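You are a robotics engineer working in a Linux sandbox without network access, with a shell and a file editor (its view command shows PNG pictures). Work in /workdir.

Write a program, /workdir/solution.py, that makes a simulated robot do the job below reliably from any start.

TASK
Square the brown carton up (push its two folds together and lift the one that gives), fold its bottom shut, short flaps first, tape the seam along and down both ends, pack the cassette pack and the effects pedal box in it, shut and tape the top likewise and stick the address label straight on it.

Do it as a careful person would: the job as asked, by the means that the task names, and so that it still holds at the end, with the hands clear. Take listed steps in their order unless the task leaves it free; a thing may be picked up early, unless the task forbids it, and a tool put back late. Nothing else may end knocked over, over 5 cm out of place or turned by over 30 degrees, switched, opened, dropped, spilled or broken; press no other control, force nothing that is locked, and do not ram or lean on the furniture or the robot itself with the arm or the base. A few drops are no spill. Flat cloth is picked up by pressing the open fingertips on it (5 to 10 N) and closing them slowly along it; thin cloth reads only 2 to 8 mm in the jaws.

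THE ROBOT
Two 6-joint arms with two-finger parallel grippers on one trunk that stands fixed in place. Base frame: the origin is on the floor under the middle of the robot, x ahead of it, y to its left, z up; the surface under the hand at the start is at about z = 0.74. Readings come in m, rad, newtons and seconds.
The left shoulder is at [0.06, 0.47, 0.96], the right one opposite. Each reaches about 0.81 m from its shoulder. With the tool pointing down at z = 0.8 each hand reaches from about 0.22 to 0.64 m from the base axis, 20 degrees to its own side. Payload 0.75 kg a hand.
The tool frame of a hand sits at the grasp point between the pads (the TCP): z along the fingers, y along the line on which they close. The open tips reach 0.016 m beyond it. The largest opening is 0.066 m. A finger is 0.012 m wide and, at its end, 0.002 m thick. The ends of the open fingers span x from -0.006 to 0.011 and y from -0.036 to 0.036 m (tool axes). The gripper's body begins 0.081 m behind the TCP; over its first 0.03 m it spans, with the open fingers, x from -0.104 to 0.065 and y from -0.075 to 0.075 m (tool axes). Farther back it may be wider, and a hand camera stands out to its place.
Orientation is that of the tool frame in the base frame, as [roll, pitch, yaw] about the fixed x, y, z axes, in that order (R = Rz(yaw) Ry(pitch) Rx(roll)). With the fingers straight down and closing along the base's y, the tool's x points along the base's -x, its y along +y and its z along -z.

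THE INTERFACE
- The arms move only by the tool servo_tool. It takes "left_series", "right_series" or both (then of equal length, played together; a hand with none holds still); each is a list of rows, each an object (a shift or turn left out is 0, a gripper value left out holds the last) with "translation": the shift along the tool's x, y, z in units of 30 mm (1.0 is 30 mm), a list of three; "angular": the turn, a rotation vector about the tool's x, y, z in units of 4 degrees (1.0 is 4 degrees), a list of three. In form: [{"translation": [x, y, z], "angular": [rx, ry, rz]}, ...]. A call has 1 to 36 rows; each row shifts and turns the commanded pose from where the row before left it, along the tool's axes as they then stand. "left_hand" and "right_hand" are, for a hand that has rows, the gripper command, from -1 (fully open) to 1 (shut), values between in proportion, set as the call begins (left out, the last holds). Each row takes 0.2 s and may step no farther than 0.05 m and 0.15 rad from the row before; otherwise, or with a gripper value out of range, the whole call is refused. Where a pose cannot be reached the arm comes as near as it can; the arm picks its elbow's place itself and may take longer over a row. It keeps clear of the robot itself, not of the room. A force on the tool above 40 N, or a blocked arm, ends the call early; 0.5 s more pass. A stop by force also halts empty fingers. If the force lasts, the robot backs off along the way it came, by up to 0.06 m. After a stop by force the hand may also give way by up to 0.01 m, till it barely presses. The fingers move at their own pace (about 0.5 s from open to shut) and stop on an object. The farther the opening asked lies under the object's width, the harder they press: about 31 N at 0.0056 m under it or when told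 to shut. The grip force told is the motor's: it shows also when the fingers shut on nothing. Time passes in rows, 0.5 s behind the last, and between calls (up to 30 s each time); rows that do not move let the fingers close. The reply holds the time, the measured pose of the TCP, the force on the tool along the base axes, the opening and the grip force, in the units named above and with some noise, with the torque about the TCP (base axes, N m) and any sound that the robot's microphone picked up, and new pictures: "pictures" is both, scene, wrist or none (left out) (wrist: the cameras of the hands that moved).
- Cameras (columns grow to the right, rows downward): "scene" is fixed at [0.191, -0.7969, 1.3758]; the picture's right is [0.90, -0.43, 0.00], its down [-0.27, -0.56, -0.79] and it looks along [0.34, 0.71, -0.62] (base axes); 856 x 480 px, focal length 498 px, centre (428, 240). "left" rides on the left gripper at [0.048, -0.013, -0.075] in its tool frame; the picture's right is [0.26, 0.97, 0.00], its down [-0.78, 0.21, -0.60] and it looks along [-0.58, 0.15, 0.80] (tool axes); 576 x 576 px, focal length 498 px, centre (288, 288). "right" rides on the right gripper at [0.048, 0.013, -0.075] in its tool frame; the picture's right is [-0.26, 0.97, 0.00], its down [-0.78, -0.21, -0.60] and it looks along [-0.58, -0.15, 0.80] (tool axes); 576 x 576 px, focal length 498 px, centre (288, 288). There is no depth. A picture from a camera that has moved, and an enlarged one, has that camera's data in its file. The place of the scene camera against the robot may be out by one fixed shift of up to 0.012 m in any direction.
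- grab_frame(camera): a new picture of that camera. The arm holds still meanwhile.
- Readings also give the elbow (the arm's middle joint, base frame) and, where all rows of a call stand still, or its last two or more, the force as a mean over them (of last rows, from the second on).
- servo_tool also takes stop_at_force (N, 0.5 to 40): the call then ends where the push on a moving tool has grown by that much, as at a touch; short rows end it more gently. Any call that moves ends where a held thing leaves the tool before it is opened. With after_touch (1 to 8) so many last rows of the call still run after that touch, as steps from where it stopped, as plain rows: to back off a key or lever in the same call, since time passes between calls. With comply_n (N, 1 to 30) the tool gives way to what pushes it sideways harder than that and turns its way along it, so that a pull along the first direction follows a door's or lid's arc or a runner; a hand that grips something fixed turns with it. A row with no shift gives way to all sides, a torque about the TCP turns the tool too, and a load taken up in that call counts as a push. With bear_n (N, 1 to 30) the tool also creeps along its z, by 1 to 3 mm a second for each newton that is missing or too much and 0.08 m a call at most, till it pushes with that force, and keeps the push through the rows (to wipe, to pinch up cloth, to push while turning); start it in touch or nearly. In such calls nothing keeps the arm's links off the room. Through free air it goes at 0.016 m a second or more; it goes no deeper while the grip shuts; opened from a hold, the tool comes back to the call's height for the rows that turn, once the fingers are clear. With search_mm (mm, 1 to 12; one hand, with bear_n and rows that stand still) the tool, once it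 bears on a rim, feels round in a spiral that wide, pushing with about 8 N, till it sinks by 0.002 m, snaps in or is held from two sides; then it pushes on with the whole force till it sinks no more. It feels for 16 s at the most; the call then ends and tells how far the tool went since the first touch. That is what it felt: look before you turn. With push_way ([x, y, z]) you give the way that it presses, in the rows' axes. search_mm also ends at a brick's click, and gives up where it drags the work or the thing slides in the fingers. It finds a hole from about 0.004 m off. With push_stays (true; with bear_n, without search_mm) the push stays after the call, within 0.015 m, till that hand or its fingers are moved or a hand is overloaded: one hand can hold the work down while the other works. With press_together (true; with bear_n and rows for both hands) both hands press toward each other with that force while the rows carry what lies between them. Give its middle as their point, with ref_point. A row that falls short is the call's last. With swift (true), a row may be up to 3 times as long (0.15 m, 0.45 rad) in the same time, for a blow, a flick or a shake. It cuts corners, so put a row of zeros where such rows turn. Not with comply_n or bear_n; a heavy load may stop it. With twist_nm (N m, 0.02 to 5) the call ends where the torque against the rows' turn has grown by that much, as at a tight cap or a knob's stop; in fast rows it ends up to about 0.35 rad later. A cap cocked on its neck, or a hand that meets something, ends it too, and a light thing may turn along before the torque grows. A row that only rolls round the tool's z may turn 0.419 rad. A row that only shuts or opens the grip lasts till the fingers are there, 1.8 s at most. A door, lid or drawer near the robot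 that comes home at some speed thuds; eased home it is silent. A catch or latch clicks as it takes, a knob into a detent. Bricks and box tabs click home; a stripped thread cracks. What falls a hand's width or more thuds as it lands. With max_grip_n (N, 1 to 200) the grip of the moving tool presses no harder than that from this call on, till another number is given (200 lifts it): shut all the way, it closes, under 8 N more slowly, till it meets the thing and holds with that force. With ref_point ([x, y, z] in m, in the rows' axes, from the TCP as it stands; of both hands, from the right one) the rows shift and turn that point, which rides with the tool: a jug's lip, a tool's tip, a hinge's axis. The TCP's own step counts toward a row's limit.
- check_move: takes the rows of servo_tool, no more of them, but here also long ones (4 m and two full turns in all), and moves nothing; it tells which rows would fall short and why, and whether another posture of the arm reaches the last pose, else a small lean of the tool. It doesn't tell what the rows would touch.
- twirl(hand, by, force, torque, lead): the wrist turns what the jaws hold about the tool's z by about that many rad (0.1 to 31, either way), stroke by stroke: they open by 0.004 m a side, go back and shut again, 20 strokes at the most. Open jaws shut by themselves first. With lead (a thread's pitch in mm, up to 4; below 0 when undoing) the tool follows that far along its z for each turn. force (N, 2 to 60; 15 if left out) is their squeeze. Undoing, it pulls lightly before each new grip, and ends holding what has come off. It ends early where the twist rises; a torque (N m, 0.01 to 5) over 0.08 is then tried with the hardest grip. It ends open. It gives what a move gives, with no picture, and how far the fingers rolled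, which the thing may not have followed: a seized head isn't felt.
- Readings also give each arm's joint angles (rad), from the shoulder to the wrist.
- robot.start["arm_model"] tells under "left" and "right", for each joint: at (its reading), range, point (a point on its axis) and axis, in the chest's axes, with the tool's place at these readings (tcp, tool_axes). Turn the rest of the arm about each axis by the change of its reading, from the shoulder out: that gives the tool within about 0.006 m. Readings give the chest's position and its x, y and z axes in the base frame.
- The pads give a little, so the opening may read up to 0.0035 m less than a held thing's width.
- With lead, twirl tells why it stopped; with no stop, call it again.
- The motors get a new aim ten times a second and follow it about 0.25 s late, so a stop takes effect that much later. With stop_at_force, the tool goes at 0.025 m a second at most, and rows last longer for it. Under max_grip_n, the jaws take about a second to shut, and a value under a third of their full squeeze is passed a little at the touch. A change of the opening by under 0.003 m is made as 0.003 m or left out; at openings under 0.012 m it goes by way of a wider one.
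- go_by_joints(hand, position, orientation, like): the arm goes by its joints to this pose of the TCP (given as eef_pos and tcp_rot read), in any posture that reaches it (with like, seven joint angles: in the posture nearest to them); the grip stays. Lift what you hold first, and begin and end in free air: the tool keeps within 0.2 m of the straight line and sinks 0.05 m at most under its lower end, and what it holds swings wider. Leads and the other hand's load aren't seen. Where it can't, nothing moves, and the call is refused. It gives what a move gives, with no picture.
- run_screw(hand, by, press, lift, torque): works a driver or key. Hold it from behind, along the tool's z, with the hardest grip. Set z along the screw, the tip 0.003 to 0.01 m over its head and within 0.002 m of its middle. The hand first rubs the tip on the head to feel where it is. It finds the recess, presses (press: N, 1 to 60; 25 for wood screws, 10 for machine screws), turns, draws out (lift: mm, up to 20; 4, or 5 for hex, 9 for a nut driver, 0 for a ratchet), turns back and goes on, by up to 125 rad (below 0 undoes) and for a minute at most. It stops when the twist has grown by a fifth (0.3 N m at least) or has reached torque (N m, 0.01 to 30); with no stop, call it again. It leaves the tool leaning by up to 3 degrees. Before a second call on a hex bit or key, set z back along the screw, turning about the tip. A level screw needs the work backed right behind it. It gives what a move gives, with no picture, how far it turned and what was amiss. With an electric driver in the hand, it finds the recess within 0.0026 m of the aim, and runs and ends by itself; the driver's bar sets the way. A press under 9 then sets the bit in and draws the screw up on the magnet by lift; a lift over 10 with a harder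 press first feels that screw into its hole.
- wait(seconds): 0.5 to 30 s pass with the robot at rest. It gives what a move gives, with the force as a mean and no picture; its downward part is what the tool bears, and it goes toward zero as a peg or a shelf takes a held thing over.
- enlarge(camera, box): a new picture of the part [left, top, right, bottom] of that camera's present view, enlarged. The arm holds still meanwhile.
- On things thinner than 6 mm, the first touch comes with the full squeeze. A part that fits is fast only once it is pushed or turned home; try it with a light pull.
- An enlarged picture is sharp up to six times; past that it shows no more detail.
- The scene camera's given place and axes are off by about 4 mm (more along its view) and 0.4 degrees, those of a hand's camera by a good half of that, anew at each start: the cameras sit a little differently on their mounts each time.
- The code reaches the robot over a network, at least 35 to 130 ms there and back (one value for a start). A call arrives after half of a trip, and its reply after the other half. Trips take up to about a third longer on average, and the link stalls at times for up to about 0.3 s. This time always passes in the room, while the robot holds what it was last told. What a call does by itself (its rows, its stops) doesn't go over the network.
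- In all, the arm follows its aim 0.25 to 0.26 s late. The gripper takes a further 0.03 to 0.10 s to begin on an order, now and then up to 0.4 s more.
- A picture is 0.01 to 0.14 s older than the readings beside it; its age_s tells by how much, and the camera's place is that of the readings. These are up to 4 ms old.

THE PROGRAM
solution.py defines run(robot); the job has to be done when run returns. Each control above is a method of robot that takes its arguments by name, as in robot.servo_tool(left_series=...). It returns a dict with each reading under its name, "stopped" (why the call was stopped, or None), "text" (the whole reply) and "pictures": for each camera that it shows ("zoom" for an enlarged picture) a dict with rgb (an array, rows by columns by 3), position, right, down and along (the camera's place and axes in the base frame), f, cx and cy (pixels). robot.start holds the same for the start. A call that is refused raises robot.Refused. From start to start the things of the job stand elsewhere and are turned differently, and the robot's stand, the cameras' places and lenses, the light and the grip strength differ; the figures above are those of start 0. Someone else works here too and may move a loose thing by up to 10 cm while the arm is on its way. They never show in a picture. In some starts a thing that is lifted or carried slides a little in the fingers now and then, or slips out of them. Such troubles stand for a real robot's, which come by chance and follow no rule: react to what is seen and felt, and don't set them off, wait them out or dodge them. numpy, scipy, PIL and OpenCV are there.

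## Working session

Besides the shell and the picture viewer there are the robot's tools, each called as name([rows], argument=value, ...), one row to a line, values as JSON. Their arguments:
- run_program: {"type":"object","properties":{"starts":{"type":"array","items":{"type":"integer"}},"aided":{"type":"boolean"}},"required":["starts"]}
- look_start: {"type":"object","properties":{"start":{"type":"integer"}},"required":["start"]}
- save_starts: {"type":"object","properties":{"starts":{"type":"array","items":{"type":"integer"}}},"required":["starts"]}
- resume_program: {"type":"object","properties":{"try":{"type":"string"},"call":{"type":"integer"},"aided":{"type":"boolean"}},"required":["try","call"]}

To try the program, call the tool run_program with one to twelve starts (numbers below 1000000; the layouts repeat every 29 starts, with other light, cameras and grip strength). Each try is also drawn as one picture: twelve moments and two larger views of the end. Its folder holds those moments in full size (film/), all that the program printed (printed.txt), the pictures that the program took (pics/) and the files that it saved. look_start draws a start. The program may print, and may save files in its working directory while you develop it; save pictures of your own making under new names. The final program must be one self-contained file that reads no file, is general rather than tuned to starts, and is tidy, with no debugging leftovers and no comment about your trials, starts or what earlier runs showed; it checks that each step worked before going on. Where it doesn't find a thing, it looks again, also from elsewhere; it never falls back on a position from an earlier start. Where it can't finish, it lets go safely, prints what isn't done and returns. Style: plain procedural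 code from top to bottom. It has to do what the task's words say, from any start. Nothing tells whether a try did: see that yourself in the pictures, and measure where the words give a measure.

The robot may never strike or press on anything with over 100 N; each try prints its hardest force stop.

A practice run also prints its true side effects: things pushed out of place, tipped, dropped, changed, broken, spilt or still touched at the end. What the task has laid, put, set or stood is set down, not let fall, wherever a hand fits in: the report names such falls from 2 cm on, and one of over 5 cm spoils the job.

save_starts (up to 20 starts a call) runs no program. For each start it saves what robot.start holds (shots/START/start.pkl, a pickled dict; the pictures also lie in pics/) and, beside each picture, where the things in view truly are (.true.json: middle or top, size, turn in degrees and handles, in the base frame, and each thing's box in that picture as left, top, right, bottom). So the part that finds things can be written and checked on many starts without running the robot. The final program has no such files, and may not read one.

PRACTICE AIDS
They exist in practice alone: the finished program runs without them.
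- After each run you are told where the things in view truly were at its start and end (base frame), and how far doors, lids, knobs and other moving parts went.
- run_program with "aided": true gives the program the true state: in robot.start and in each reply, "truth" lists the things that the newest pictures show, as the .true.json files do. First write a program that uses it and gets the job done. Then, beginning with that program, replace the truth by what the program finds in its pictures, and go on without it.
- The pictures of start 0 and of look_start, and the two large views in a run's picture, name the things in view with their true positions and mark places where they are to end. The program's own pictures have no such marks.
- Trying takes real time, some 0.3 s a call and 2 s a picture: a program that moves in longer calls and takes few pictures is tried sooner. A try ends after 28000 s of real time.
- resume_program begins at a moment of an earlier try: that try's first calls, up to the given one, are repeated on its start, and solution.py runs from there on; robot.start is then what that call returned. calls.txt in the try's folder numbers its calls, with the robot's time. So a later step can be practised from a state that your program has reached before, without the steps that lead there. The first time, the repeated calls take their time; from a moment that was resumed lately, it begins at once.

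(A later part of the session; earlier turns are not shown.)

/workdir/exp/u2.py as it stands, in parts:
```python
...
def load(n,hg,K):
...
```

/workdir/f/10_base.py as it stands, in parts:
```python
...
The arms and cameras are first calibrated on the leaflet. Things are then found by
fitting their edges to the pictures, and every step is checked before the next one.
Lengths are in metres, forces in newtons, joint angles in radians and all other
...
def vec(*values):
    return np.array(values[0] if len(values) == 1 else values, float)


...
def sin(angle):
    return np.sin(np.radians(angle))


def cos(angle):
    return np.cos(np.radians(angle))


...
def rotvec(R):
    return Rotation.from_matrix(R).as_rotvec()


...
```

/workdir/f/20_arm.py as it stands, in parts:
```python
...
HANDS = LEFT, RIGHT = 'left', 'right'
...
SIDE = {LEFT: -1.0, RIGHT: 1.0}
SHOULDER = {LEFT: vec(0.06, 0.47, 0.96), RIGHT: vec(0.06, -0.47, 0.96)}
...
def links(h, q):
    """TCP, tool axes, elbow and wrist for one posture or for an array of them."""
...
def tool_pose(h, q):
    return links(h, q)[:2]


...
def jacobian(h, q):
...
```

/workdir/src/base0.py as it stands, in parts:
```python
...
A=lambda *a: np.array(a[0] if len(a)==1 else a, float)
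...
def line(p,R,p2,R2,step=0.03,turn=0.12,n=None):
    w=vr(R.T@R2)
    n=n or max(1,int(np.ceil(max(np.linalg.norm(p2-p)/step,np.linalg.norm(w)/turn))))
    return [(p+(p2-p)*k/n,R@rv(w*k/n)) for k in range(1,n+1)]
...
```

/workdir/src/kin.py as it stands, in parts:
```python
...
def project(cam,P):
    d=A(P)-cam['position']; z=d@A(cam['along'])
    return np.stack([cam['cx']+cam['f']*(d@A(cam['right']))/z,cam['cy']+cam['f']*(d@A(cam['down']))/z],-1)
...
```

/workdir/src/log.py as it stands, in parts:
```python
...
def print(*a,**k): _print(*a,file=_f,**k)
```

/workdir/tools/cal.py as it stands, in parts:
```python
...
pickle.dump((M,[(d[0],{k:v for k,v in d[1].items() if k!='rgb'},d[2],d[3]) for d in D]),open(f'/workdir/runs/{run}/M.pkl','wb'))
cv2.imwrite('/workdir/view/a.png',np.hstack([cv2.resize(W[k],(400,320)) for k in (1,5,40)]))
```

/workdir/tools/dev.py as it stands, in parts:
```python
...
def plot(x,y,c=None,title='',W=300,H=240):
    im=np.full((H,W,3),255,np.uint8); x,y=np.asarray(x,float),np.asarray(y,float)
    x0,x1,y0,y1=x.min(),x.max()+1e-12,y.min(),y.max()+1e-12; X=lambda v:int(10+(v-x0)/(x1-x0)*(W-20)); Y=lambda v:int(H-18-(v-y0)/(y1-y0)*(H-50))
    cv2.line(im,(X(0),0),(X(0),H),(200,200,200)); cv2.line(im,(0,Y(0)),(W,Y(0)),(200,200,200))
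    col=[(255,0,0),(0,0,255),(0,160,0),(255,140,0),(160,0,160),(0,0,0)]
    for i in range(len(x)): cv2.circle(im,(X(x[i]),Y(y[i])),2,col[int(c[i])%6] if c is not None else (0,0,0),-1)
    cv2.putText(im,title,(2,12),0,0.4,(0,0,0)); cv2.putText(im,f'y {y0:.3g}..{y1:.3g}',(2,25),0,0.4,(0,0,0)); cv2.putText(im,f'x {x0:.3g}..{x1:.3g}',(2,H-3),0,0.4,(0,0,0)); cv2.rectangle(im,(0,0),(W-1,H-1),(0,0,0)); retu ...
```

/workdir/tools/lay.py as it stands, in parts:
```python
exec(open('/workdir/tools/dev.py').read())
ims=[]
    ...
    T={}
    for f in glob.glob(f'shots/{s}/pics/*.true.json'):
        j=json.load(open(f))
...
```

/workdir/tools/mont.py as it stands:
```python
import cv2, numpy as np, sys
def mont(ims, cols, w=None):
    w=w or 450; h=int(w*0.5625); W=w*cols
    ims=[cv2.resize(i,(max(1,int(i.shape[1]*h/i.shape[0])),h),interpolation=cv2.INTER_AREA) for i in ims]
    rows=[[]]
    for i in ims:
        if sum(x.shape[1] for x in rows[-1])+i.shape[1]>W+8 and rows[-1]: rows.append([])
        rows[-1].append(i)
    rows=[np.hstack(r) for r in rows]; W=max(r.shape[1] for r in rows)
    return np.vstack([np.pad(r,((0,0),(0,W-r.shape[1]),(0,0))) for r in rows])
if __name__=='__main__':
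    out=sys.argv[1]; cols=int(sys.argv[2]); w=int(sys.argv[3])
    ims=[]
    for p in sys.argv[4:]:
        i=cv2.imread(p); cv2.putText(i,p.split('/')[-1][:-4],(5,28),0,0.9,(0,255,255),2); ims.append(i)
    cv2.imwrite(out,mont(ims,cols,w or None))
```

run_program(starts=[9,3,38,20], aided=true)

```text
start 9: the program ran to its end; ended at 272 s after 185 calls; force stops 0; side effects: none; picture: runs/091_start9/film.png
truly, at the start (base frame, m): brown carton middle [0.49, -0.055, 0.742], turned -90.0 degrees; cassette pack middle [0.548, 0.108, 0.775], turned 164.0 degrees; brown carton inside top [0.445, -0.055, 0.818], turned -90.0 degrees; effects pedal box middle [0.387, 0.18, 0.764], turned -94.0 degrees; address label middle [0.62, 0.24, 0.815], turned -90.0 degrees; brown carton back bottom flap middle [0.401, -0.205, 0.751], turned to 0.0 degrees (shut 90.0, open 0.0); brown carton front bottom flap middle [0.401, -0.055, 0.742], turned to 0.0 degrees (shut 90.0, open 0.0); brown carton back wall middle [0.49, -0.205, 0.751], turned to 178.0 degrees (shut 90.0, open 0.0); brown carton left bottom flap middle [0.405, -0.025, 0.748], turned to 0.0 degrees (shut 90.0, open 0.0); brown carton left wall middle [0.49, -0.025, 0.748], turned to 2.0 degrees (shut 90.0, open 0.0); brown carton back top flap middle [0.579, -0.205, 0.751], turned to 0.0 degrees (shut 90.0, open 0.0); brown carton front top flap middle [0.579, -0.055, 0.742], turned to 0.0 degrees (shut 90.0, open 0.0); brown carton left top flap middle [0.575, -0.025, 0.748], turned to 0.0 degrees (shut 90.0, open 0.0); label feeder middle [0.646, 0.24, 0.777], turned -90.0 degrees; red tape gun middle [0.529, -0.486, 0.769], turned 10.0 degrees
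truly, at the end (base frame, m): brown carton middle [0.49, -0.055, 0.742], turned -90.0 degrees; cassette pack middle [0.548, 0.108, 0.775], turned 164.0 degrees; brown carton inside top [0.445, -0.055, 0.818], turned -90.0 degrees; effects pedal box middle [0.387, 0.18, 0.764], turned -94.0 degrees; address label middle [0.62, 0.24, 0.815], turned -90.0 degrees; red tape gun middle [0.529, -0.486, 0.769], turned 10.0 degrees; brown carton right bottom flap middle [0.405, -0.235, 0.744], turned to -0.0 degrees (shut 90.0, open 0.0); brown carton back bottom flap middle [0.401, -0.205, 0.751], turned to 0.0 degrees (shut 90.0, open 0.0); brown carton back wall middle [0.49, -0.205, 0.751], turned to 178.0 degrees (shut 90.0, open 0.0)
truly, parts that move: brown carton back bottom flap turns from 90 (shut) to 0 (open) degrees: 0 at the start, 0 to 0 on the way, 0 at the end; brown carton front bottom flap turns from 90 (shut) to 0 (open) degrees: 0 at the start, 0 to 0 on the way, 0 at the end; brown carton back wall turns from 90 (shut) to 0 (open) degrees: 178 at the start, 178 to 178 on the way, 178 at the end; brown carton left bottom flap turns from 90 (shut) to 0 (open) degrees: 0 at the start, 0 to 0 on the way, 0 at the end; brown carton left wall turns from 90 (shut) to 0 (open) degrees: 2 at the start, 2 to 2 on the way, 2 at the end; brown carton back top flap turns from 90 (shut) to 0 (open) degrees: 0 at the start, 0 to 0 on the way, 0 at the end; brown carton front top flap turns from 90 (shut) to 0 (open) degrees: 0 at the start, 0 to 0 on the way, 0 at the end; brown carton left top flap turns from 90 (shut) to 0 (open) degrees: 0 at the start, 0 to 0 on the way, 0 at the end

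start 3: the program ran to its end; ended at 273 s after 186 calls; force stops 0; side effects: none; picture: runs/091_start3/film.png
truly, at the start (base frame, m): brown carton middle [0.486, -0.189, 0.742], turned -100.0 degrees; cassette pack middle [0.479, 0.197, 0.775], turned 116.0 degrees; brown carton inside top [0.442, -0.181, 0.818], turned -100.0 degrees; effects pedal box middle [0.513, 0.035, 0.764], turned -55.0 degrees; address label middle [0.643, 0.169, 0.815], turned -111.0 degrees; brown carton front bottom flap middle [0.398, -0.173, 0.742], turned to 0.0 degrees (shut 90.0, open 0.0); brown carton left bottom flap middle [0.407, -0.144, 0.748], turned to 0.0 degrees (shut 90.0, open 0.0); brown carton back bottom flap middle [0.372, -0.321, 0.751], turned to 0.0 degrees (shut 90.0, open 0.0); brown carton left wall middle [0.491, -0.159, 0.748], turned to 2.0 degrees (shut 90.0, open 0.0); brown carton back wall middle [0.459, -0.336, 0.751], turned to 178.0 degrees (shut 90.0, open 0.0); brown carton left top flap middle [0.575, -0.174, 0.748], turned to 0.0 degrees (shut 90.0, open 0.0); brown carton front top flap middle [0.573, -0.204, 0.742], turned to 0.0 degrees (shut 90.0, open 0.0); brown carton back top flap middle [0.547, -0.352, 0.751], turned to 0.0 degrees (shut 90.0, open 0.0); carton leaflet middle [0.756, -0.179, 0.873], turned -105.0 degrees
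truly, at the end (base frame, m): brown carton middle [0.486, -0.189, 0.742], turned -100.0 degrees; cassette pack middle [0.479, 0.197, 0.775], turned 116.0 degrees; brown carton inside top [0.442, -0.181, 0.818], turned -100.0 degrees; effects pedal box middle [0.513, 0.035, 0.764], turned -55.0 degrees; address label middle [0.643, 0.169, 0.815], turned -111.0 degrees; brown carton right bottom flap middle [0.371, -0.351, 0.744], turned to -0.0 degrees (shut 90.0, open 0.0); brown carton back bottom flap middle [0.372, -0.321, 0.751], turned to 0.0 degrees (shut 90.0, open 0.0); brown carton right wall middle [0.454, -0.366, 0.744], turned to 2.0 degrees (shut 90.0, open 0.0); brown carton back wall middle [0.459, -0.336, 0.751], turned to 178.0 degrees (shut 90.0, open 0.0); red tape gun middle [0.525, -0.551, 0.769], turned -3.0 degrees; brown carton right top flap middle [0.538, -0.381, 0.744], turned to -0.0 degrees (shut 90.0, open 0.0); brown carton back top flap middle [0.547, -0.352, 0.751], turned to 0.0 degrees (shut 90.0, open 0.0); brown carton front bottom flap middle [0.398, -0.173, 0.742], turned to 0.0 degrees (shut 90.0, open 0.0); brown carton left bottom flap middle [0.407, -0.144, 0.748], turned to 0.0 degrees (shut 90.0, open 0.0)
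truly, parts that move: brown carton front bottom flap turns from 90 (shut) to 0 (open) degrees: 0 at the start, 0 to 0 on the way, 0 at the end; brown carton left bottom flap turns from 90 (shut) to 0 (open) degrees: 0 at the start, 0 to 0 on the way, 0 at the end; brown carton back bottom flap turns from 90 (shut) to 0 (open) degrees: 0 at the start, 0 to 0 on the way, 0 at the end; brown carton left wall turns from 90 (shut) to 0 (open) degrees: 2 at the start, 2 to 2 on the way, 2 at the end; brown carton back wall turns from 90 (shut) to 0 (open) degrees: 178 at the start, 178 to 178 on the way, 178 at the end; brown carton left top flap turns from 90 (shut) to 0 (open) degrees: 0 at the start, 0 to 0 on the way, 0 at the end; brown carton front top flap turns from 90 (shut) to 0 (open) degrees: 0 at the start, 0 to 0 on the way, 0 at the end; brown carton back top flap turns from 90 (shut) to 0 (open) degrees: 0 at the start, 0 to 0 on the way, 0 at the end

start 38: the program ran to its end; ended at 288 s after 186 calls; force stops 0; side effects: none; picture: runs/091_start38/film.png
truly, at the start (base frame, m): brown carton middle [0.49, -0.055, 0.742], turned -90.0 degrees; cassette pack middle [0.548, 0.108, 0.775], turned 164.0 degrees; brown carton inside top [0.445, -0.055, 0.818], turned -90.0 degrees; effects pedal box middle [0.387, 0.18, 0.764], turned -94.0 degrees; address label middle [0.62, 0.24, 0.815], turned -90.0 degrees; brown carton left bottom flap middle [0.405, -0.025, 0.748], turned to 0.0 degrees (shut 90.0, open 0.0); brown carton front bottom flap middle [0.401, -0.055, 0.742], turned to 0.0 degrees (shut 90.0, open 0.0); brown carton back bottom flap middle [0.401, -0.205, 0.751], turned to 0.0 degrees (shut 90.0, open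 0.0); brown carton left wall middle [0.49, -0.025, 0.748], turned to 2.0 degrees (shut 90.0, open 0.0); brown carton back wall middle [0.49, -0.205, 0.751], turned to 178.0 degrees (shut 90.0, open 0.0); label feeder middle [0.646, 0.24, 0.777], turned -90.0 degrees; brown carton left top flap middle [0.575, -0.025, 0.748], turned to 0.0 degrees (shut 90.0, open 0.0); brown carton front top flap middle [0.579, -0.055, 0.742], turned to 0.0 degrees (shut 90.0, open 0.0)
truly, at the end (base frame, m): brown carton middle [0.49, -0.055, 0.742], turned -90.0 degrees; cassette pack middle [0.548, 0.108, 0.775], turned 164.0 degrees; brown carton inside top [0.445, -0.055, 0.818], turned -90.0 degrees; effects pedal box middle [0.387, 0.18, 0.764], turned -94.0 degrees; address label middle [0.62, 0.24, 0.815], turned -90.0 degrees; red tape gun middle [0.529, -0.486, 0.769], turned 10.0 degrees; brown carton right bottom flap middle [0.405, -0.235, 0.744], turned to -0.0 degrees (shut 90.0, open 0.0); brown carton back bottom flap middle [0.401, -0.205, 0.751], turned to 0.0 degrees (shut 90.0, open 0.0); brown carton back wall middle [0.49, -0.205, 0.751], turned to 178.0 degrees (shut 90.0, open 0.0)
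truly, parts that move: brown carton left bottom flap turns from 90 (shut) to 0 (open) degrees: 0 at the start, 0 to 0 on the way, 0 at the end; brown carton front bottom flap turns from 90 (shut) to 0 (open) degrees: 0 at the start, 0 to 0 on the way, 0 at the end; brown carton back bottom flap turns from 90 (shut) to 0 (open) degrees: 0 at the start, 0 to 0 on the way, 0 at the end; brown carton left wall turns from 90 (shut) to 0 (open) degrees: 2 at the start, 2 to 2 on the way, 2 at the end; brown carton back wall turns from 90 (shut) to 0 (open) degrees: 178 at the start, 178 to 178 on the way, 178 at the end; brown carton left top flap turns from 90 (shut) to 0 (open) degrees: 0 at the start, 0 to 0 on the way, 0 at the end; brown carton front top flap turns from 90 (shut) to 0 (open) degrees: 0 at the start, 0 to 0 on the way, 0 at the end; brown carton back top flap turns from 90 (shut) to 0 (open) degrees: 0 at the start, 0 to 0 on the way, 0 at the end

start 20: the program ran to its end; ended at 280 s after 186 calls; force stops 0; side effects: none; picture: runs/091_start20/film.png
truly, at the start (base frame, m): brown carton middle [0.41, -0.121, 0.742], turned -75.0 degrees; cassette pack middle [0.416, 0.067, 0.775], turned -4.0 degrees; brown carton inside top [0.367, -0.133, 0.818], turned -75.0 degrees; effects pedal box middle [0.382, 0.193, 0.764], turned 47.0 degrees; address label middle [0.561, 0.03, 0.815], turned -85.0 degrees; brown carton back bottom flap middle [0.363, -0.289, 0.751], turned to 0.0 degrees (shut 90.0, open 0.0); brown carton back wall middle [0.449, -0.266, 0.751], turned to 178.0 degrees (shut 90.0, open 0.0); brown carton front bottom flap middle [0.324, -0.144, 0.742], turned to 0.0 degrees (shut 90.0, open 0.0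); brown carton left bottom flap middle [0.32, -0.114, 0.748], turned to 0.0 degrees (shut 90.0, open 0.0); brown carton left wall middle [0.402, -0.092, 0.748], turned to 2.0 degrees (shut 90.0, open 0.0); brown carton back top flap middle [0.535, -0.243, 0.751], turned to 0.0 degrees (shut 90.0, open 0.0); brown carton front top flap middle [0.496, -0.098, 0.742], turned to 0.0 degrees (shut 90.0, open 0.0); brown carton left top flap middle [0.484, -0.07, 0.748], turned to 0.0 degrees (shut 90.0, open 0.0); label feeder middle [0.586, 0.032, 0.777], turned -85.0 degrees; red tape gun middle [0.43, -0.551, 0.769], turned 8.0 degrees; carton leaflet middle [0.736, -0.296, 0.873], turned -82.0 degrees
truly, at the end (base frame, m): brown carton middle [0.41, -0.121, 0.742], turned -75.0 degrees; cassette pack middle [0.416, 0.067, 0.775], turned -4.0 degrees; brown carton inside top [0.367, -0.133, 0.818], turned -75.0 degrees; effects pedal box middle [0.382, 0.193, 0.764], turned 47.0 degrees; address label middle [0.561, 0.03, 0.815], turned -85.0 degrees; red tape gun middle [0.43, -0.551, 0.769], turned 8.0 degrees; brown carton right bottom flap middle [0.374, -0.317, 0.744], turned to -0.0 degrees (shut 90.0, open 0.0); brown carton back bottom flap middle [0.363, -0.289, 0.751], turned to 0.0 degrees (shut 90.0, open 0.0); brown carton back wall middle [0.449, -0.266, 0.751], turned to 178.0 degrees (shut 90.0, open 0.0); brown carton back top flap middle [0.535, -0.243, 0.751], turned to 0.0 degrees (shut 90.0, open 0.0); brown carton front bottom flap middle [0.324, -0.144, 0.742], turned to 0.0 degrees (shut 90.0, open 0.0); brown carton left bottom flap middle [0.32, -0.114, 0.748], turned to 0.0 degrees (shut 90.0, open 0.0)
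truly, parts that move: brown carton back bottom flap turns from 90 (shut) to 0 (open) degrees: 0 at the start, 0 to 0 on the way, 0 at the end; brown carton back wall turns from 90 (shut) to 0 (open) degrees: 178 at the start, 178 to 178 on the way, 178 at the end; brown carton front bottom flap turns from 90 (shut) to 0 (open) degrees: 0 at the start, 0 to 0 on the way, 0 at the end; brown carton left bottom flap turns from 90 (shut) to 0 (open) degrees: 0 at the start, 0 to 0 on the way, 0 at the end; brown carton left wall turns from 90 (shut) to 0 (open) degrees: 2 at the start, 2 to 2 on the way, 2 at the end; brown carton back top flap turns from 90 (shut) to 0 (open) degrees: 0 at the start, 0 to 0 on the way, 0 at the end; brown carton front top flap turns from 90 (shut) to 0 (open) degrees: 0 at the start, 0 to 0 on the way, 0 at the end; brown carton left top flap turns from 90 (shut) to 0 (open) degrees: 0 at the start, 0 to 0 on the way, 0 at the end
```

```bash
cd /workdir; cat > tools/fr.py <<'E'
import pickle,glob
exec(open('/workdir/f/10_base.py').read()+open('/workdir/f/20_arm.py').read())
np.set_printoptions(precision=1,suppress=True,linewidth=200)
def grav(h,q):
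    p,R,e,w=links(h,q); ax=jacobian(h,q)[3:].T; s=SHOULDER[h]; at=[s,s,e,w,w,w]
    ms=[(1,0.8,(s+e)/2),(2,0.7,(e+w)/2),(5,0.8,w+R@vec(-0.008,0,0.09))]
    return vec([sum(ax[j]@np.cross(c-at[j],[0,0,9.81*m]) for k,m,c in ms if k>=j) for j in range(6)])
def plot(x,y,c=None,title='',W=250,H=220):
    im=np.full((H,W,3),255,np.uint8); x,y=np.asarray(x,float),np.asarray(y,float)
    x0,x1,y0,y1=x.min(),x.max()+1e-12,y.min(),y.max()+1e-12; X=lambda v:int(10+(v-x0)/(x1-x0)*(W-20)); Y=lambda v:int(H-18-(v-y0)/(y1-y0)*(H-50))
    cv2.line(im,(X(0),0),(X(0),H),(200,200,200)); cv2.line(im,(0,Y(0)),(W,Y(0)),(200,200,200))
    col=[(255,0,0),(0,0,255),(0,160,0),(255,140,0),(160,0,160),(0,0,0)]
    for i in range(len(x)): cv2.circle(im,(X(x[i]),Y(y[i])),1,col[int(c[i])%6] if c is not None else (0,0,0),-1)
    cv2.putText(im,title,(2,12),0,0.4,(0,0,0)); cv2.putText(im,f'y {y0:.3g}..{y1:.3g}',(2,25),0,0.4,(0,0,0)); cv2.putText(im,f'x {x0:.3g}..{x1:.3g}',(2,H-3),0,0.4,(0,0,0)); cv2.rectangle(im,(0,0),(W-1,H-1),(0,0,0)); return im
rows=[]
for d in sorted(glob.glob('/workdir/runs/091_*')):
    D=pickle.load(open(d+'/D.pkl','rb'))
    G=vec([grav(x[0],x[4]) for x in D]); E=vec([x[2]-x[4] for x in D])*1000; M=vec([x[4]-x[3] for x in D]); K=np.array([x[1] for x in D]); H=np.array([x[0]=='left' for x in D])
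    print(d,'wait creep',np.abs(M[K=='w']).max(0)*1000,[x[6] for x in D if x[6]])
    ims=[]
    for j in range(6):
        m=np.abs(M[:,j])>0.003
        ims.append(plot(G[m,j]+(j==0)*M[m,j],E[m,j],((K=='j')*1+H*2)[m],f'j{j}'))
    rows.append(np.hstack(ims))
cv2.imwrite('/workdir/view/a.png',np.vstack(rows)[...,::-1])
E
python3 tools/fr.py
```

```text
/workdir/runs/091_start20 wait creep [2. 5. 4. 4. 4. 2.] []
/workdir/runs/091_start3 wait creep [4. 5. 7. 3. 5. 2.] []
/workdir/runs/091_start38 wait creep [0. 3. 6. 3. 4. 2.] []
/workdir/runs/091_start9 wait creep [2. 2. 4. 2. 2. 2.] []
```

View /workdir/view/a.png

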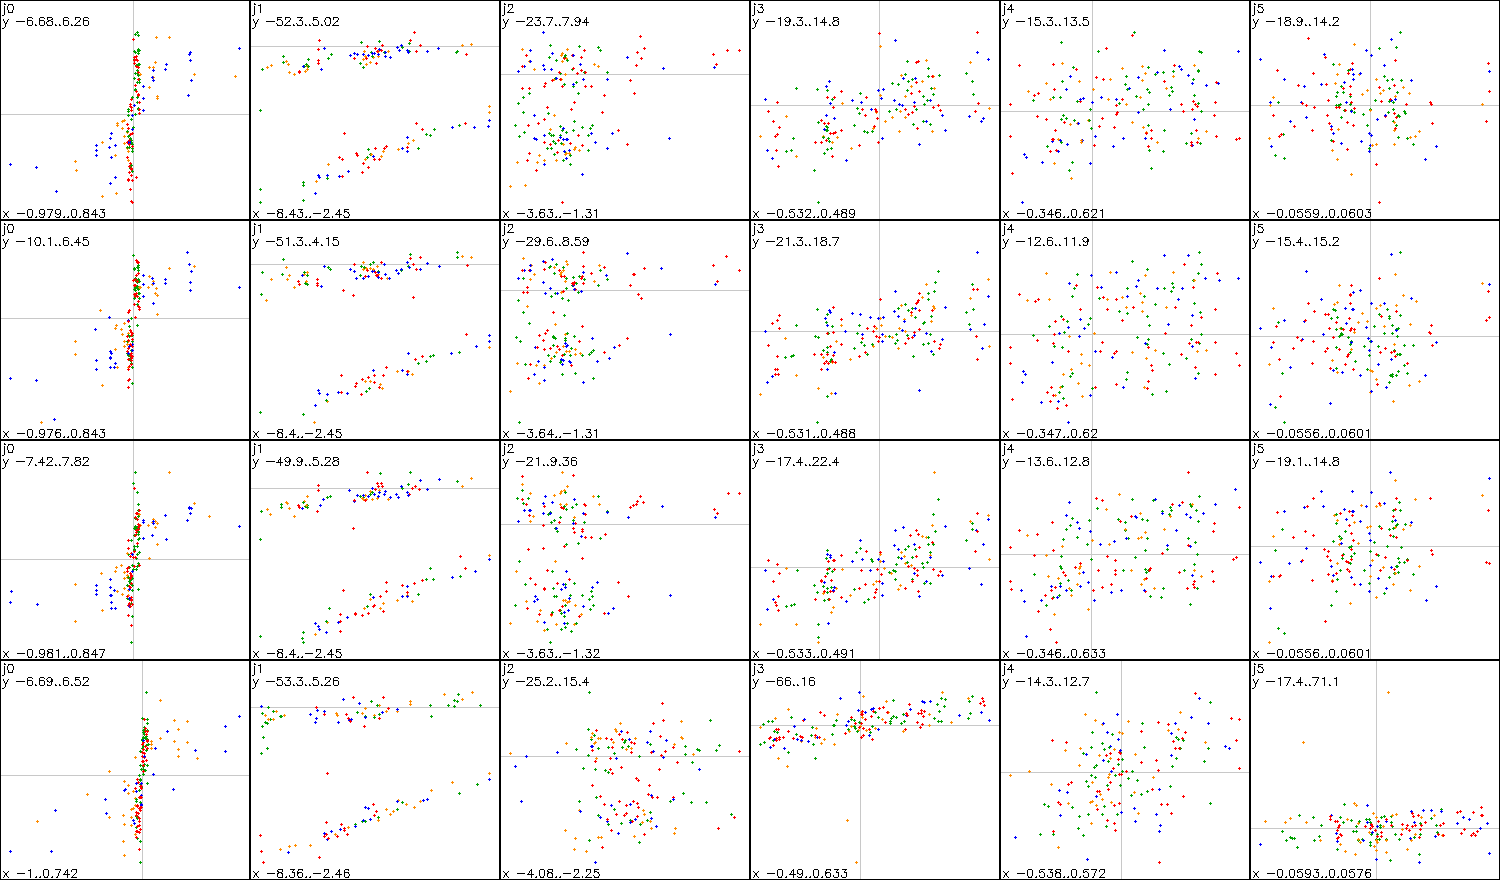

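```bash
cd /workdir; python3 - <<'E'
import pickle,glob
exec(open('/workdir/f/10_base.py').read()+open('/workdir/f/20_arm.py').read())
np.set_printoptions(precision=2,suppress=True,linewidth=200)
def joints(r,h): return vec(r[h+'_joint angles'])[[0,1,3,4,5,6]]*vec(SIDE[h],1,1,SIDE[h],1,SIDE[h])
for run in ('086_start9','050_start9'):
  f=open(glob.glob(f'runs/{run[:3]}*')[0]+'/state.pkl','rb'); L=[]
  try:
    while True: L.append(pickle.load(f))
  except EOFError: pass
  for h in HANDS:
    E=[];Q=[];P=[]
    for n,d in dict(L).items():
        r=d['rd']
        if h+'_eef_pos' not in r: continue
        p=vec(r[h+'_eef_pos']); R=Rotation.from_euler('xyz',r[h+'_tcp_rot']).as_matrix(); q=joints(r,h); a,Ra=tool_pose(h,q)
        E.append(np.r_[(p-a)*1000,rotvec(R@Ra.T)*1000]); Q.append(q); P.append(np.r_[p,r[h+'_tcp_rot']])
    E=vec(E); print(run,h,E.mean(0),E.std(0)); 
    if run[:3]=='086' and h=='left': print(np.diff(vec(Q)[6:14],axis=0)*1000); print(np.diff(vec(P)[6:14],axis=0)*1000)
E
```

```text
086_start9 left [ 0.04  0.01 -0.03 -0.73  0.75  0.5 ] [0.23 0.22 0.44 1.33 1.06 1.03]
[[ 0.  0.  2.  0.  0.  0.]
 [ 0.  0.  0.  0.  0.  0.]
 [ 0. -2.  2.  0.  0.  0.]
 [ 0.  0.  0.  0.  0. -2.]
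 [ 0.  0.  0.  0.  0.  0.]
 [ 0. -2.  1.  0. -2.  0.]
 [ 0.  0.  0.  0.  0.  0.]]
[[ 0.   0.1  0.   0.   0.   0. ]
 [ 0.   0.   0.   0.   0.   0. ]
 [-0.2  0.2  0.   0.   0.   0. ]
 [ 0.   0.1 -0.2  0.   0.   0. ]
 [-0.1  0.1  0.   0.   0.   0. ]
 [ 0.   0.1  0.   0.   0.   0. ]
 [ 0.   0.   0.   0.   0.   0. ]]
086_start9 right [ 0.12  0.07 -0.06  0.87 -0.17 -0.25] [0.26 0.25 0.39 1.09 1.07 0.95]
050_start9 left [ 0.03 -0.08 -0.09 -0.52 -0.06  0.56] [0.28 0.26 0.36 0.91 0.92 1.04]
050_start9 right [ 0.11 -0.11 -0.01  0.15 -0.5  -0.9 ] [0.2  0.24 0.32 1.14 0.97 1.04]
```

```bash
cd /workdir; cat >> tools/fr.py <<'E'
np.set_printoptions(precision=2)
ALL=[]
for d in sorted(glob.glob('/workdir/runs/091_*')):
    D=pickle.load(open(d+'/D.pkl','rb'))
    for h in HANDS:
        DD=[x for x in D if x[0]==h]
        G=vec([grav(x[0],x[4]) for x in DD]); E=vec([x[2]-x[4] for x in DD])*1000; M=vec([x[4]-x[3] for x in DD]); K=np.array([x[1] for x in DD]); s=''
        ALL.append((G,E,M,K,DD))
        for j in range(6):
            m=(np.abs(M[:,j])>0.006)&(np.abs(E[:,j])<55-30*(j>2)); sg=np.sign(M[m,j])
            X=np.column_stack([sg]+([G[m,j]] if 0<j<5 else [])+([sg*np.abs(G[m,j])] if j==1 else []))
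            x=np.linalg.lstsq(X,E[m,j],rcond=None)[0]; s+=f' {x} {np.std(E[m,j]-X@x):.1f} |'
        print(d[-8:],h[0],s)
G,E,M,K=[np.concatenate([a[i] for a in ALL]) for i in range(4)]
for j in range(6):
    m=(np.abs(M[:,j])>0.006)&(np.abs(E[:,j])<55-30*(j>2)); sg=np.sign(M[m,j])
    X=np.column_stack([sg,G[m,j],sg*np.abs(G[m,j]),sg*(K[m]=='j'),np.clip(M[m,j],-0.05,0.05)/0.05,sg*0+1]); x=np.linalg.lstsq(X,E[m,j],rcond=None)[0]; r=E[m,j]-X@x; print(j,x,r.std(),r[K[m]=='j'].std())
w=np.where(K=='w')[0]; print((M[w]*np.sign(M[w-1])*1000)[:12])
E
python3 tools/fr.py | tail -27
```

```text
/workdir/runs/091_start9 wait creep [2. 2. 4. 2. 2. 2.] []
_start20 l  [2.78] 1.6 | [8.25 3.63 1.59] 2.6 | [6.54 2.  ] 3.5 | [ 3.2  12.29] 3.4 | [3.82 3.3 ] 3.6 | [2.96] 4.6 |
_start20 r  [2.7] 2.0 | [9.9  3.59 1.43] 2.4 | [6.67 2.02] 3.1 | [3.45 9.83] 3.5 | [4.36 3.15] 3.1 | [4.29] 4.1 |
1_start3 l  [3.01] 1.6 | [9.86 3.65 1.67] 2.2 | [8.17 1.94] 3.7 | [ 2.94 14.06] 4.1 | [4.5  4.07] 3.2 | [2.91] 4.9 |
1_start3 r  [3.32] 1.8 | [10.17  3.6   1.31] 2.0 | [8.19 1.94] 3.1 | [ 4.08 10.22] 3.5 | [4.89 4.67] 3.1 | [3.98] 3.8 |
_start38 l  [2.4] 1.9 | [10.31  3.58  1.41] 2.0 | [8.41 1.82] 4.0 | [ 2.91 18.62] 4.0 | [3.94 4.14] 2.7 | [4.33] 4.7 |
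_start38 r  [2.78] 1.6 | [8.57 3.64 1.79] 2.0 | [7.19 1.79] 2.9 | [ 3.09 10.96] 3.3 | [4.57 5.09] 2.8 | [4.34] 4.8 |
1_start9 l  [2.43] 1.8 | [8.98 3.54 1.81] 2.3 | [8.73 2.1 ] 4.4 | [ 3.85 13.64] 3.8 | [3.61 7.5 ] 3.2 | [4.79] 4.5 |
1_start9 r  [2.54] 1.4 | [13.8   3.66  0.83] 5.7 | [7.7  1.75] 4.0 | [ 3.3  12.81] 3.3 | [4.59 5.22] 3.4 | [3.73] 4.3 |
0 [ 2.43  0.   -0.    0.2   0.34  0.1 ] 1.7483612799219184 1.657966005061614
1 [ 8.51  3.37  1.57 -0.61  1.71 -1.35] 2.8531581970826205 1.9080647355043783
2 [ 6.29  1.58  0.08  1.38  0.85 -0.96] 3.5728296566798554 2.9851837949232976
3 [ 1.27 12.47  2.74  0.58  2.05  0.29] 3.6179484822497057 3.7406659508079643
4 [ 2.4   4.82  2.94  0.21  1.69 -0.37] 3.128032223392086 2.7850214724633173
5 [ 2.58 26.28  1.99  2.16  0.56 -0.18] 4.336850286902846 4.395983262621826
[[ 2.  0.  2. -0.  0.  2.]
 [ 2.  0.  2. -0. -0.  2.]
 [ 0.  5.  2.  4.  3.  0.]
 [ 0.  2.  2.  1.  2.  0.]
 [-0.  1.  4.  0.  4.  0.]
 [-0.  3.  1. -0. -0. -0.]
 [ 2.  0.  2. -0.  2.  0.]
 [ 1. -2.  5.  3. -0. -0.]
 [ 0.  2.  5.  0. -0.  1.]
 [ 0.  2. -0. -0.  1.  0.]
 [ 4.  2.  2.  3. -0.  2.]
 [-0.  5.  7.  3.  5.  1.]]
```

```bash
cd /workdir; cat > tools/colr.py <<'E'
exec(open('/workdir/tools/dev.py').read())
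np.set_printoptions(precision=2)
R={}
for s in range(29):
    T={}
    for f in glob.glob(f'shots/{s}/pics/*.true.json'):
        t=json.load(open(f))
        for x in (t if isinstance(t,list) else t.get('things',t)): T[x['name']]=x
    vis={x['name'] for x in (lambda t:t if isinstance(t,list) else t['things'])(json.load(open(f'shots/{s}/pics/000_scene.true.json')))}
    st=pickle.load(open(f'shots/{s}/start.pkl','rb')); c=st['pictures']['scene']; im=np.log(c['rgb'].astype(np.float32)+5)
    def samp(P):
        uv=project(c,P).round().astype(int); ok=(uv[:,0]>=0)&(uv[:,0]<856)&(uv[:,1]>=0)&(uv[:,1]<480); v=im[uv[ok,1],uv[ok,0]]; return np.column_stack([v[:,0]-v[:,1],v[:,1]-v[:,2],v[:,1]])
    g=np.stack(np.meshgrid(np.arange(0.35,0.7,0.01),np.arange(-0.7,0.25,0.01),[0.74]),-1).reshape(-1,3); v=samp(g); tab=np.median(v[v[:,1]>0.25],0); R.setdefault('table',[]).append(tab)
    def put(n,t,us,vs,z):
        a=np.radians(t['yaw']); u=A(np.cos(a),np.sin(a),0); w=A(-u[1],u[0],0); cc=A(t['centre']); cc[2]=z
        v=samp(A([cc+u*x+w*y for x in us for y in vs]))
        if len(v): R.setdefault(n,[]).append(np.median(v,0)-tab)
    l=np.linspace
    if 'brown carton' in T: put('carton',T['brown carton'],l(-.08,.22,20),l(-.1,.1,10),0.75)
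    for n,z in (('cassette pack',.81),('effects pedal box',.788),('address label',.815)):
        if n in vis and 'box' in T[n]: put(n,T[n],l(-.03,.03,9),l(-.02,.02,9),z)
    if 'label feeder' in T: put('feeder',T['label feeder'],[-.048,.048],l(-.03,.03,9),.815)
    if 'red tape gun' in T: put('handle',T['red tape gun'],l(-.14,-.04,9),[-.017],.78); put('roll',T['red tape gun'],l(.02,.05,5),[.055,-.035],.798); put('hub',T['red tape gun'],l(.025,.05,5),[0,.02],.798)
    if 'carton leaflet' in T: print(T['carton leaflet'])
for n,v in R.items(): v=A(v); print(n,len(v),np.median(v,0),np.percentile(v,[10,90],axis=0).T.ravel(),v.min(0),v.max(0))
E
python3 tools/colr.py
```

```text
{'name': 'carton leaflet', 'centre': [0.756, -0.179, 0.873], 'size': [0.42, 0.193, 0.265], 'yaw': -105.0, 'tilt': 0, 'foot_top_z': [0.74, 1.005]}
{'name': 'carton leaflet', 'centre': [0.734, -0.23, 0.873], 'size': [0.42, 0.193, 0.265], 'yaw': -90.0, 'tilt': 0, 'foot_top_z': [0.74, 1.005], 'box': [0, 324, 108, 576]}
{'name': 'carton leaflet', 'centre': [0.736, -0.296, 0.873], 'size': [0.42, 0.193, 0.265], 'yaw': -82.0, 'tilt': 0, 'foot_top_z': [0.74, 1.005]}
{'name': 'carton leaflet', 'centre': [0.76, -0.114, 0.873], 'size': [0.42, 0.193, 0.265], 'yaw': -106.0, 'tilt': 0, 'foot_top_z': [0.74, 1.005], 'box': [0, 379, 180, 576]}
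table 29 [0.2  0.32 4.48] [0.17 0.25 0.27 0.35 4.35 4.63] [0.14 0.27 4.29] [0.29 0.37 4.76]
carton 25 [ 0.01 -0.   -0.04] [ 0.01  0.02 -0.02  0.   -0.11 -0.02] [-0.03 -0.13 -0.28] [0.03 0.01 0.14]
cassette pack 27 [ 0.37  0.08 -0.09] [ 0.25  0.49 -0.04  0.32 -0.27 -0.05] [-0.22 -0.38 -0.99] [0.54 0.4  0.03]
effects pedal box 27 [-0.71 -0.39  0.04] [-0.96 -0.25 -0.4  -0.36 -0.75  0.12] [-1.09 -0.43 -0.89] [-0.21 -0.35  0.13]
address label 28 [-0.22 -0.33  0.77] [-0.22 -0.21 -0.35 -0.32  0.42  0.84] [-0.25 -0.35 -1.01] [-0.21 -0.31  0.91]
feeder 24 [-0.29 -0.44 -0.6 ] [-0.31 -0.25 -0.46 -0.39 -0.67 -0.51] [-0.35 -0.49 -1.04] [-0.22 -0.35  0.29]
handle 8 [ 0.86 -0.31 -0.83] [-0.18  0.97 -0.33 -0.23 -1.03 -0.62] [-0.19 -0.34 -1.23] [ 0.98 -0.2  -0.27]
roll 8 [ 0.12  0.1  -0.24] [-0.19  0.25 -0.36  0.33 -0.62 -0.1 ] [-0.22 -0.36 -0.86] [ 0.29  0.35 -0.05]
hub 8 [ 0.87 -0.32 -0.85] [-0.21  0.89 -0.35 -0.28 -0.9  -0.43] [-0.22 -0.36 -0.95] [ 0.9  -0.25  0.07]
```

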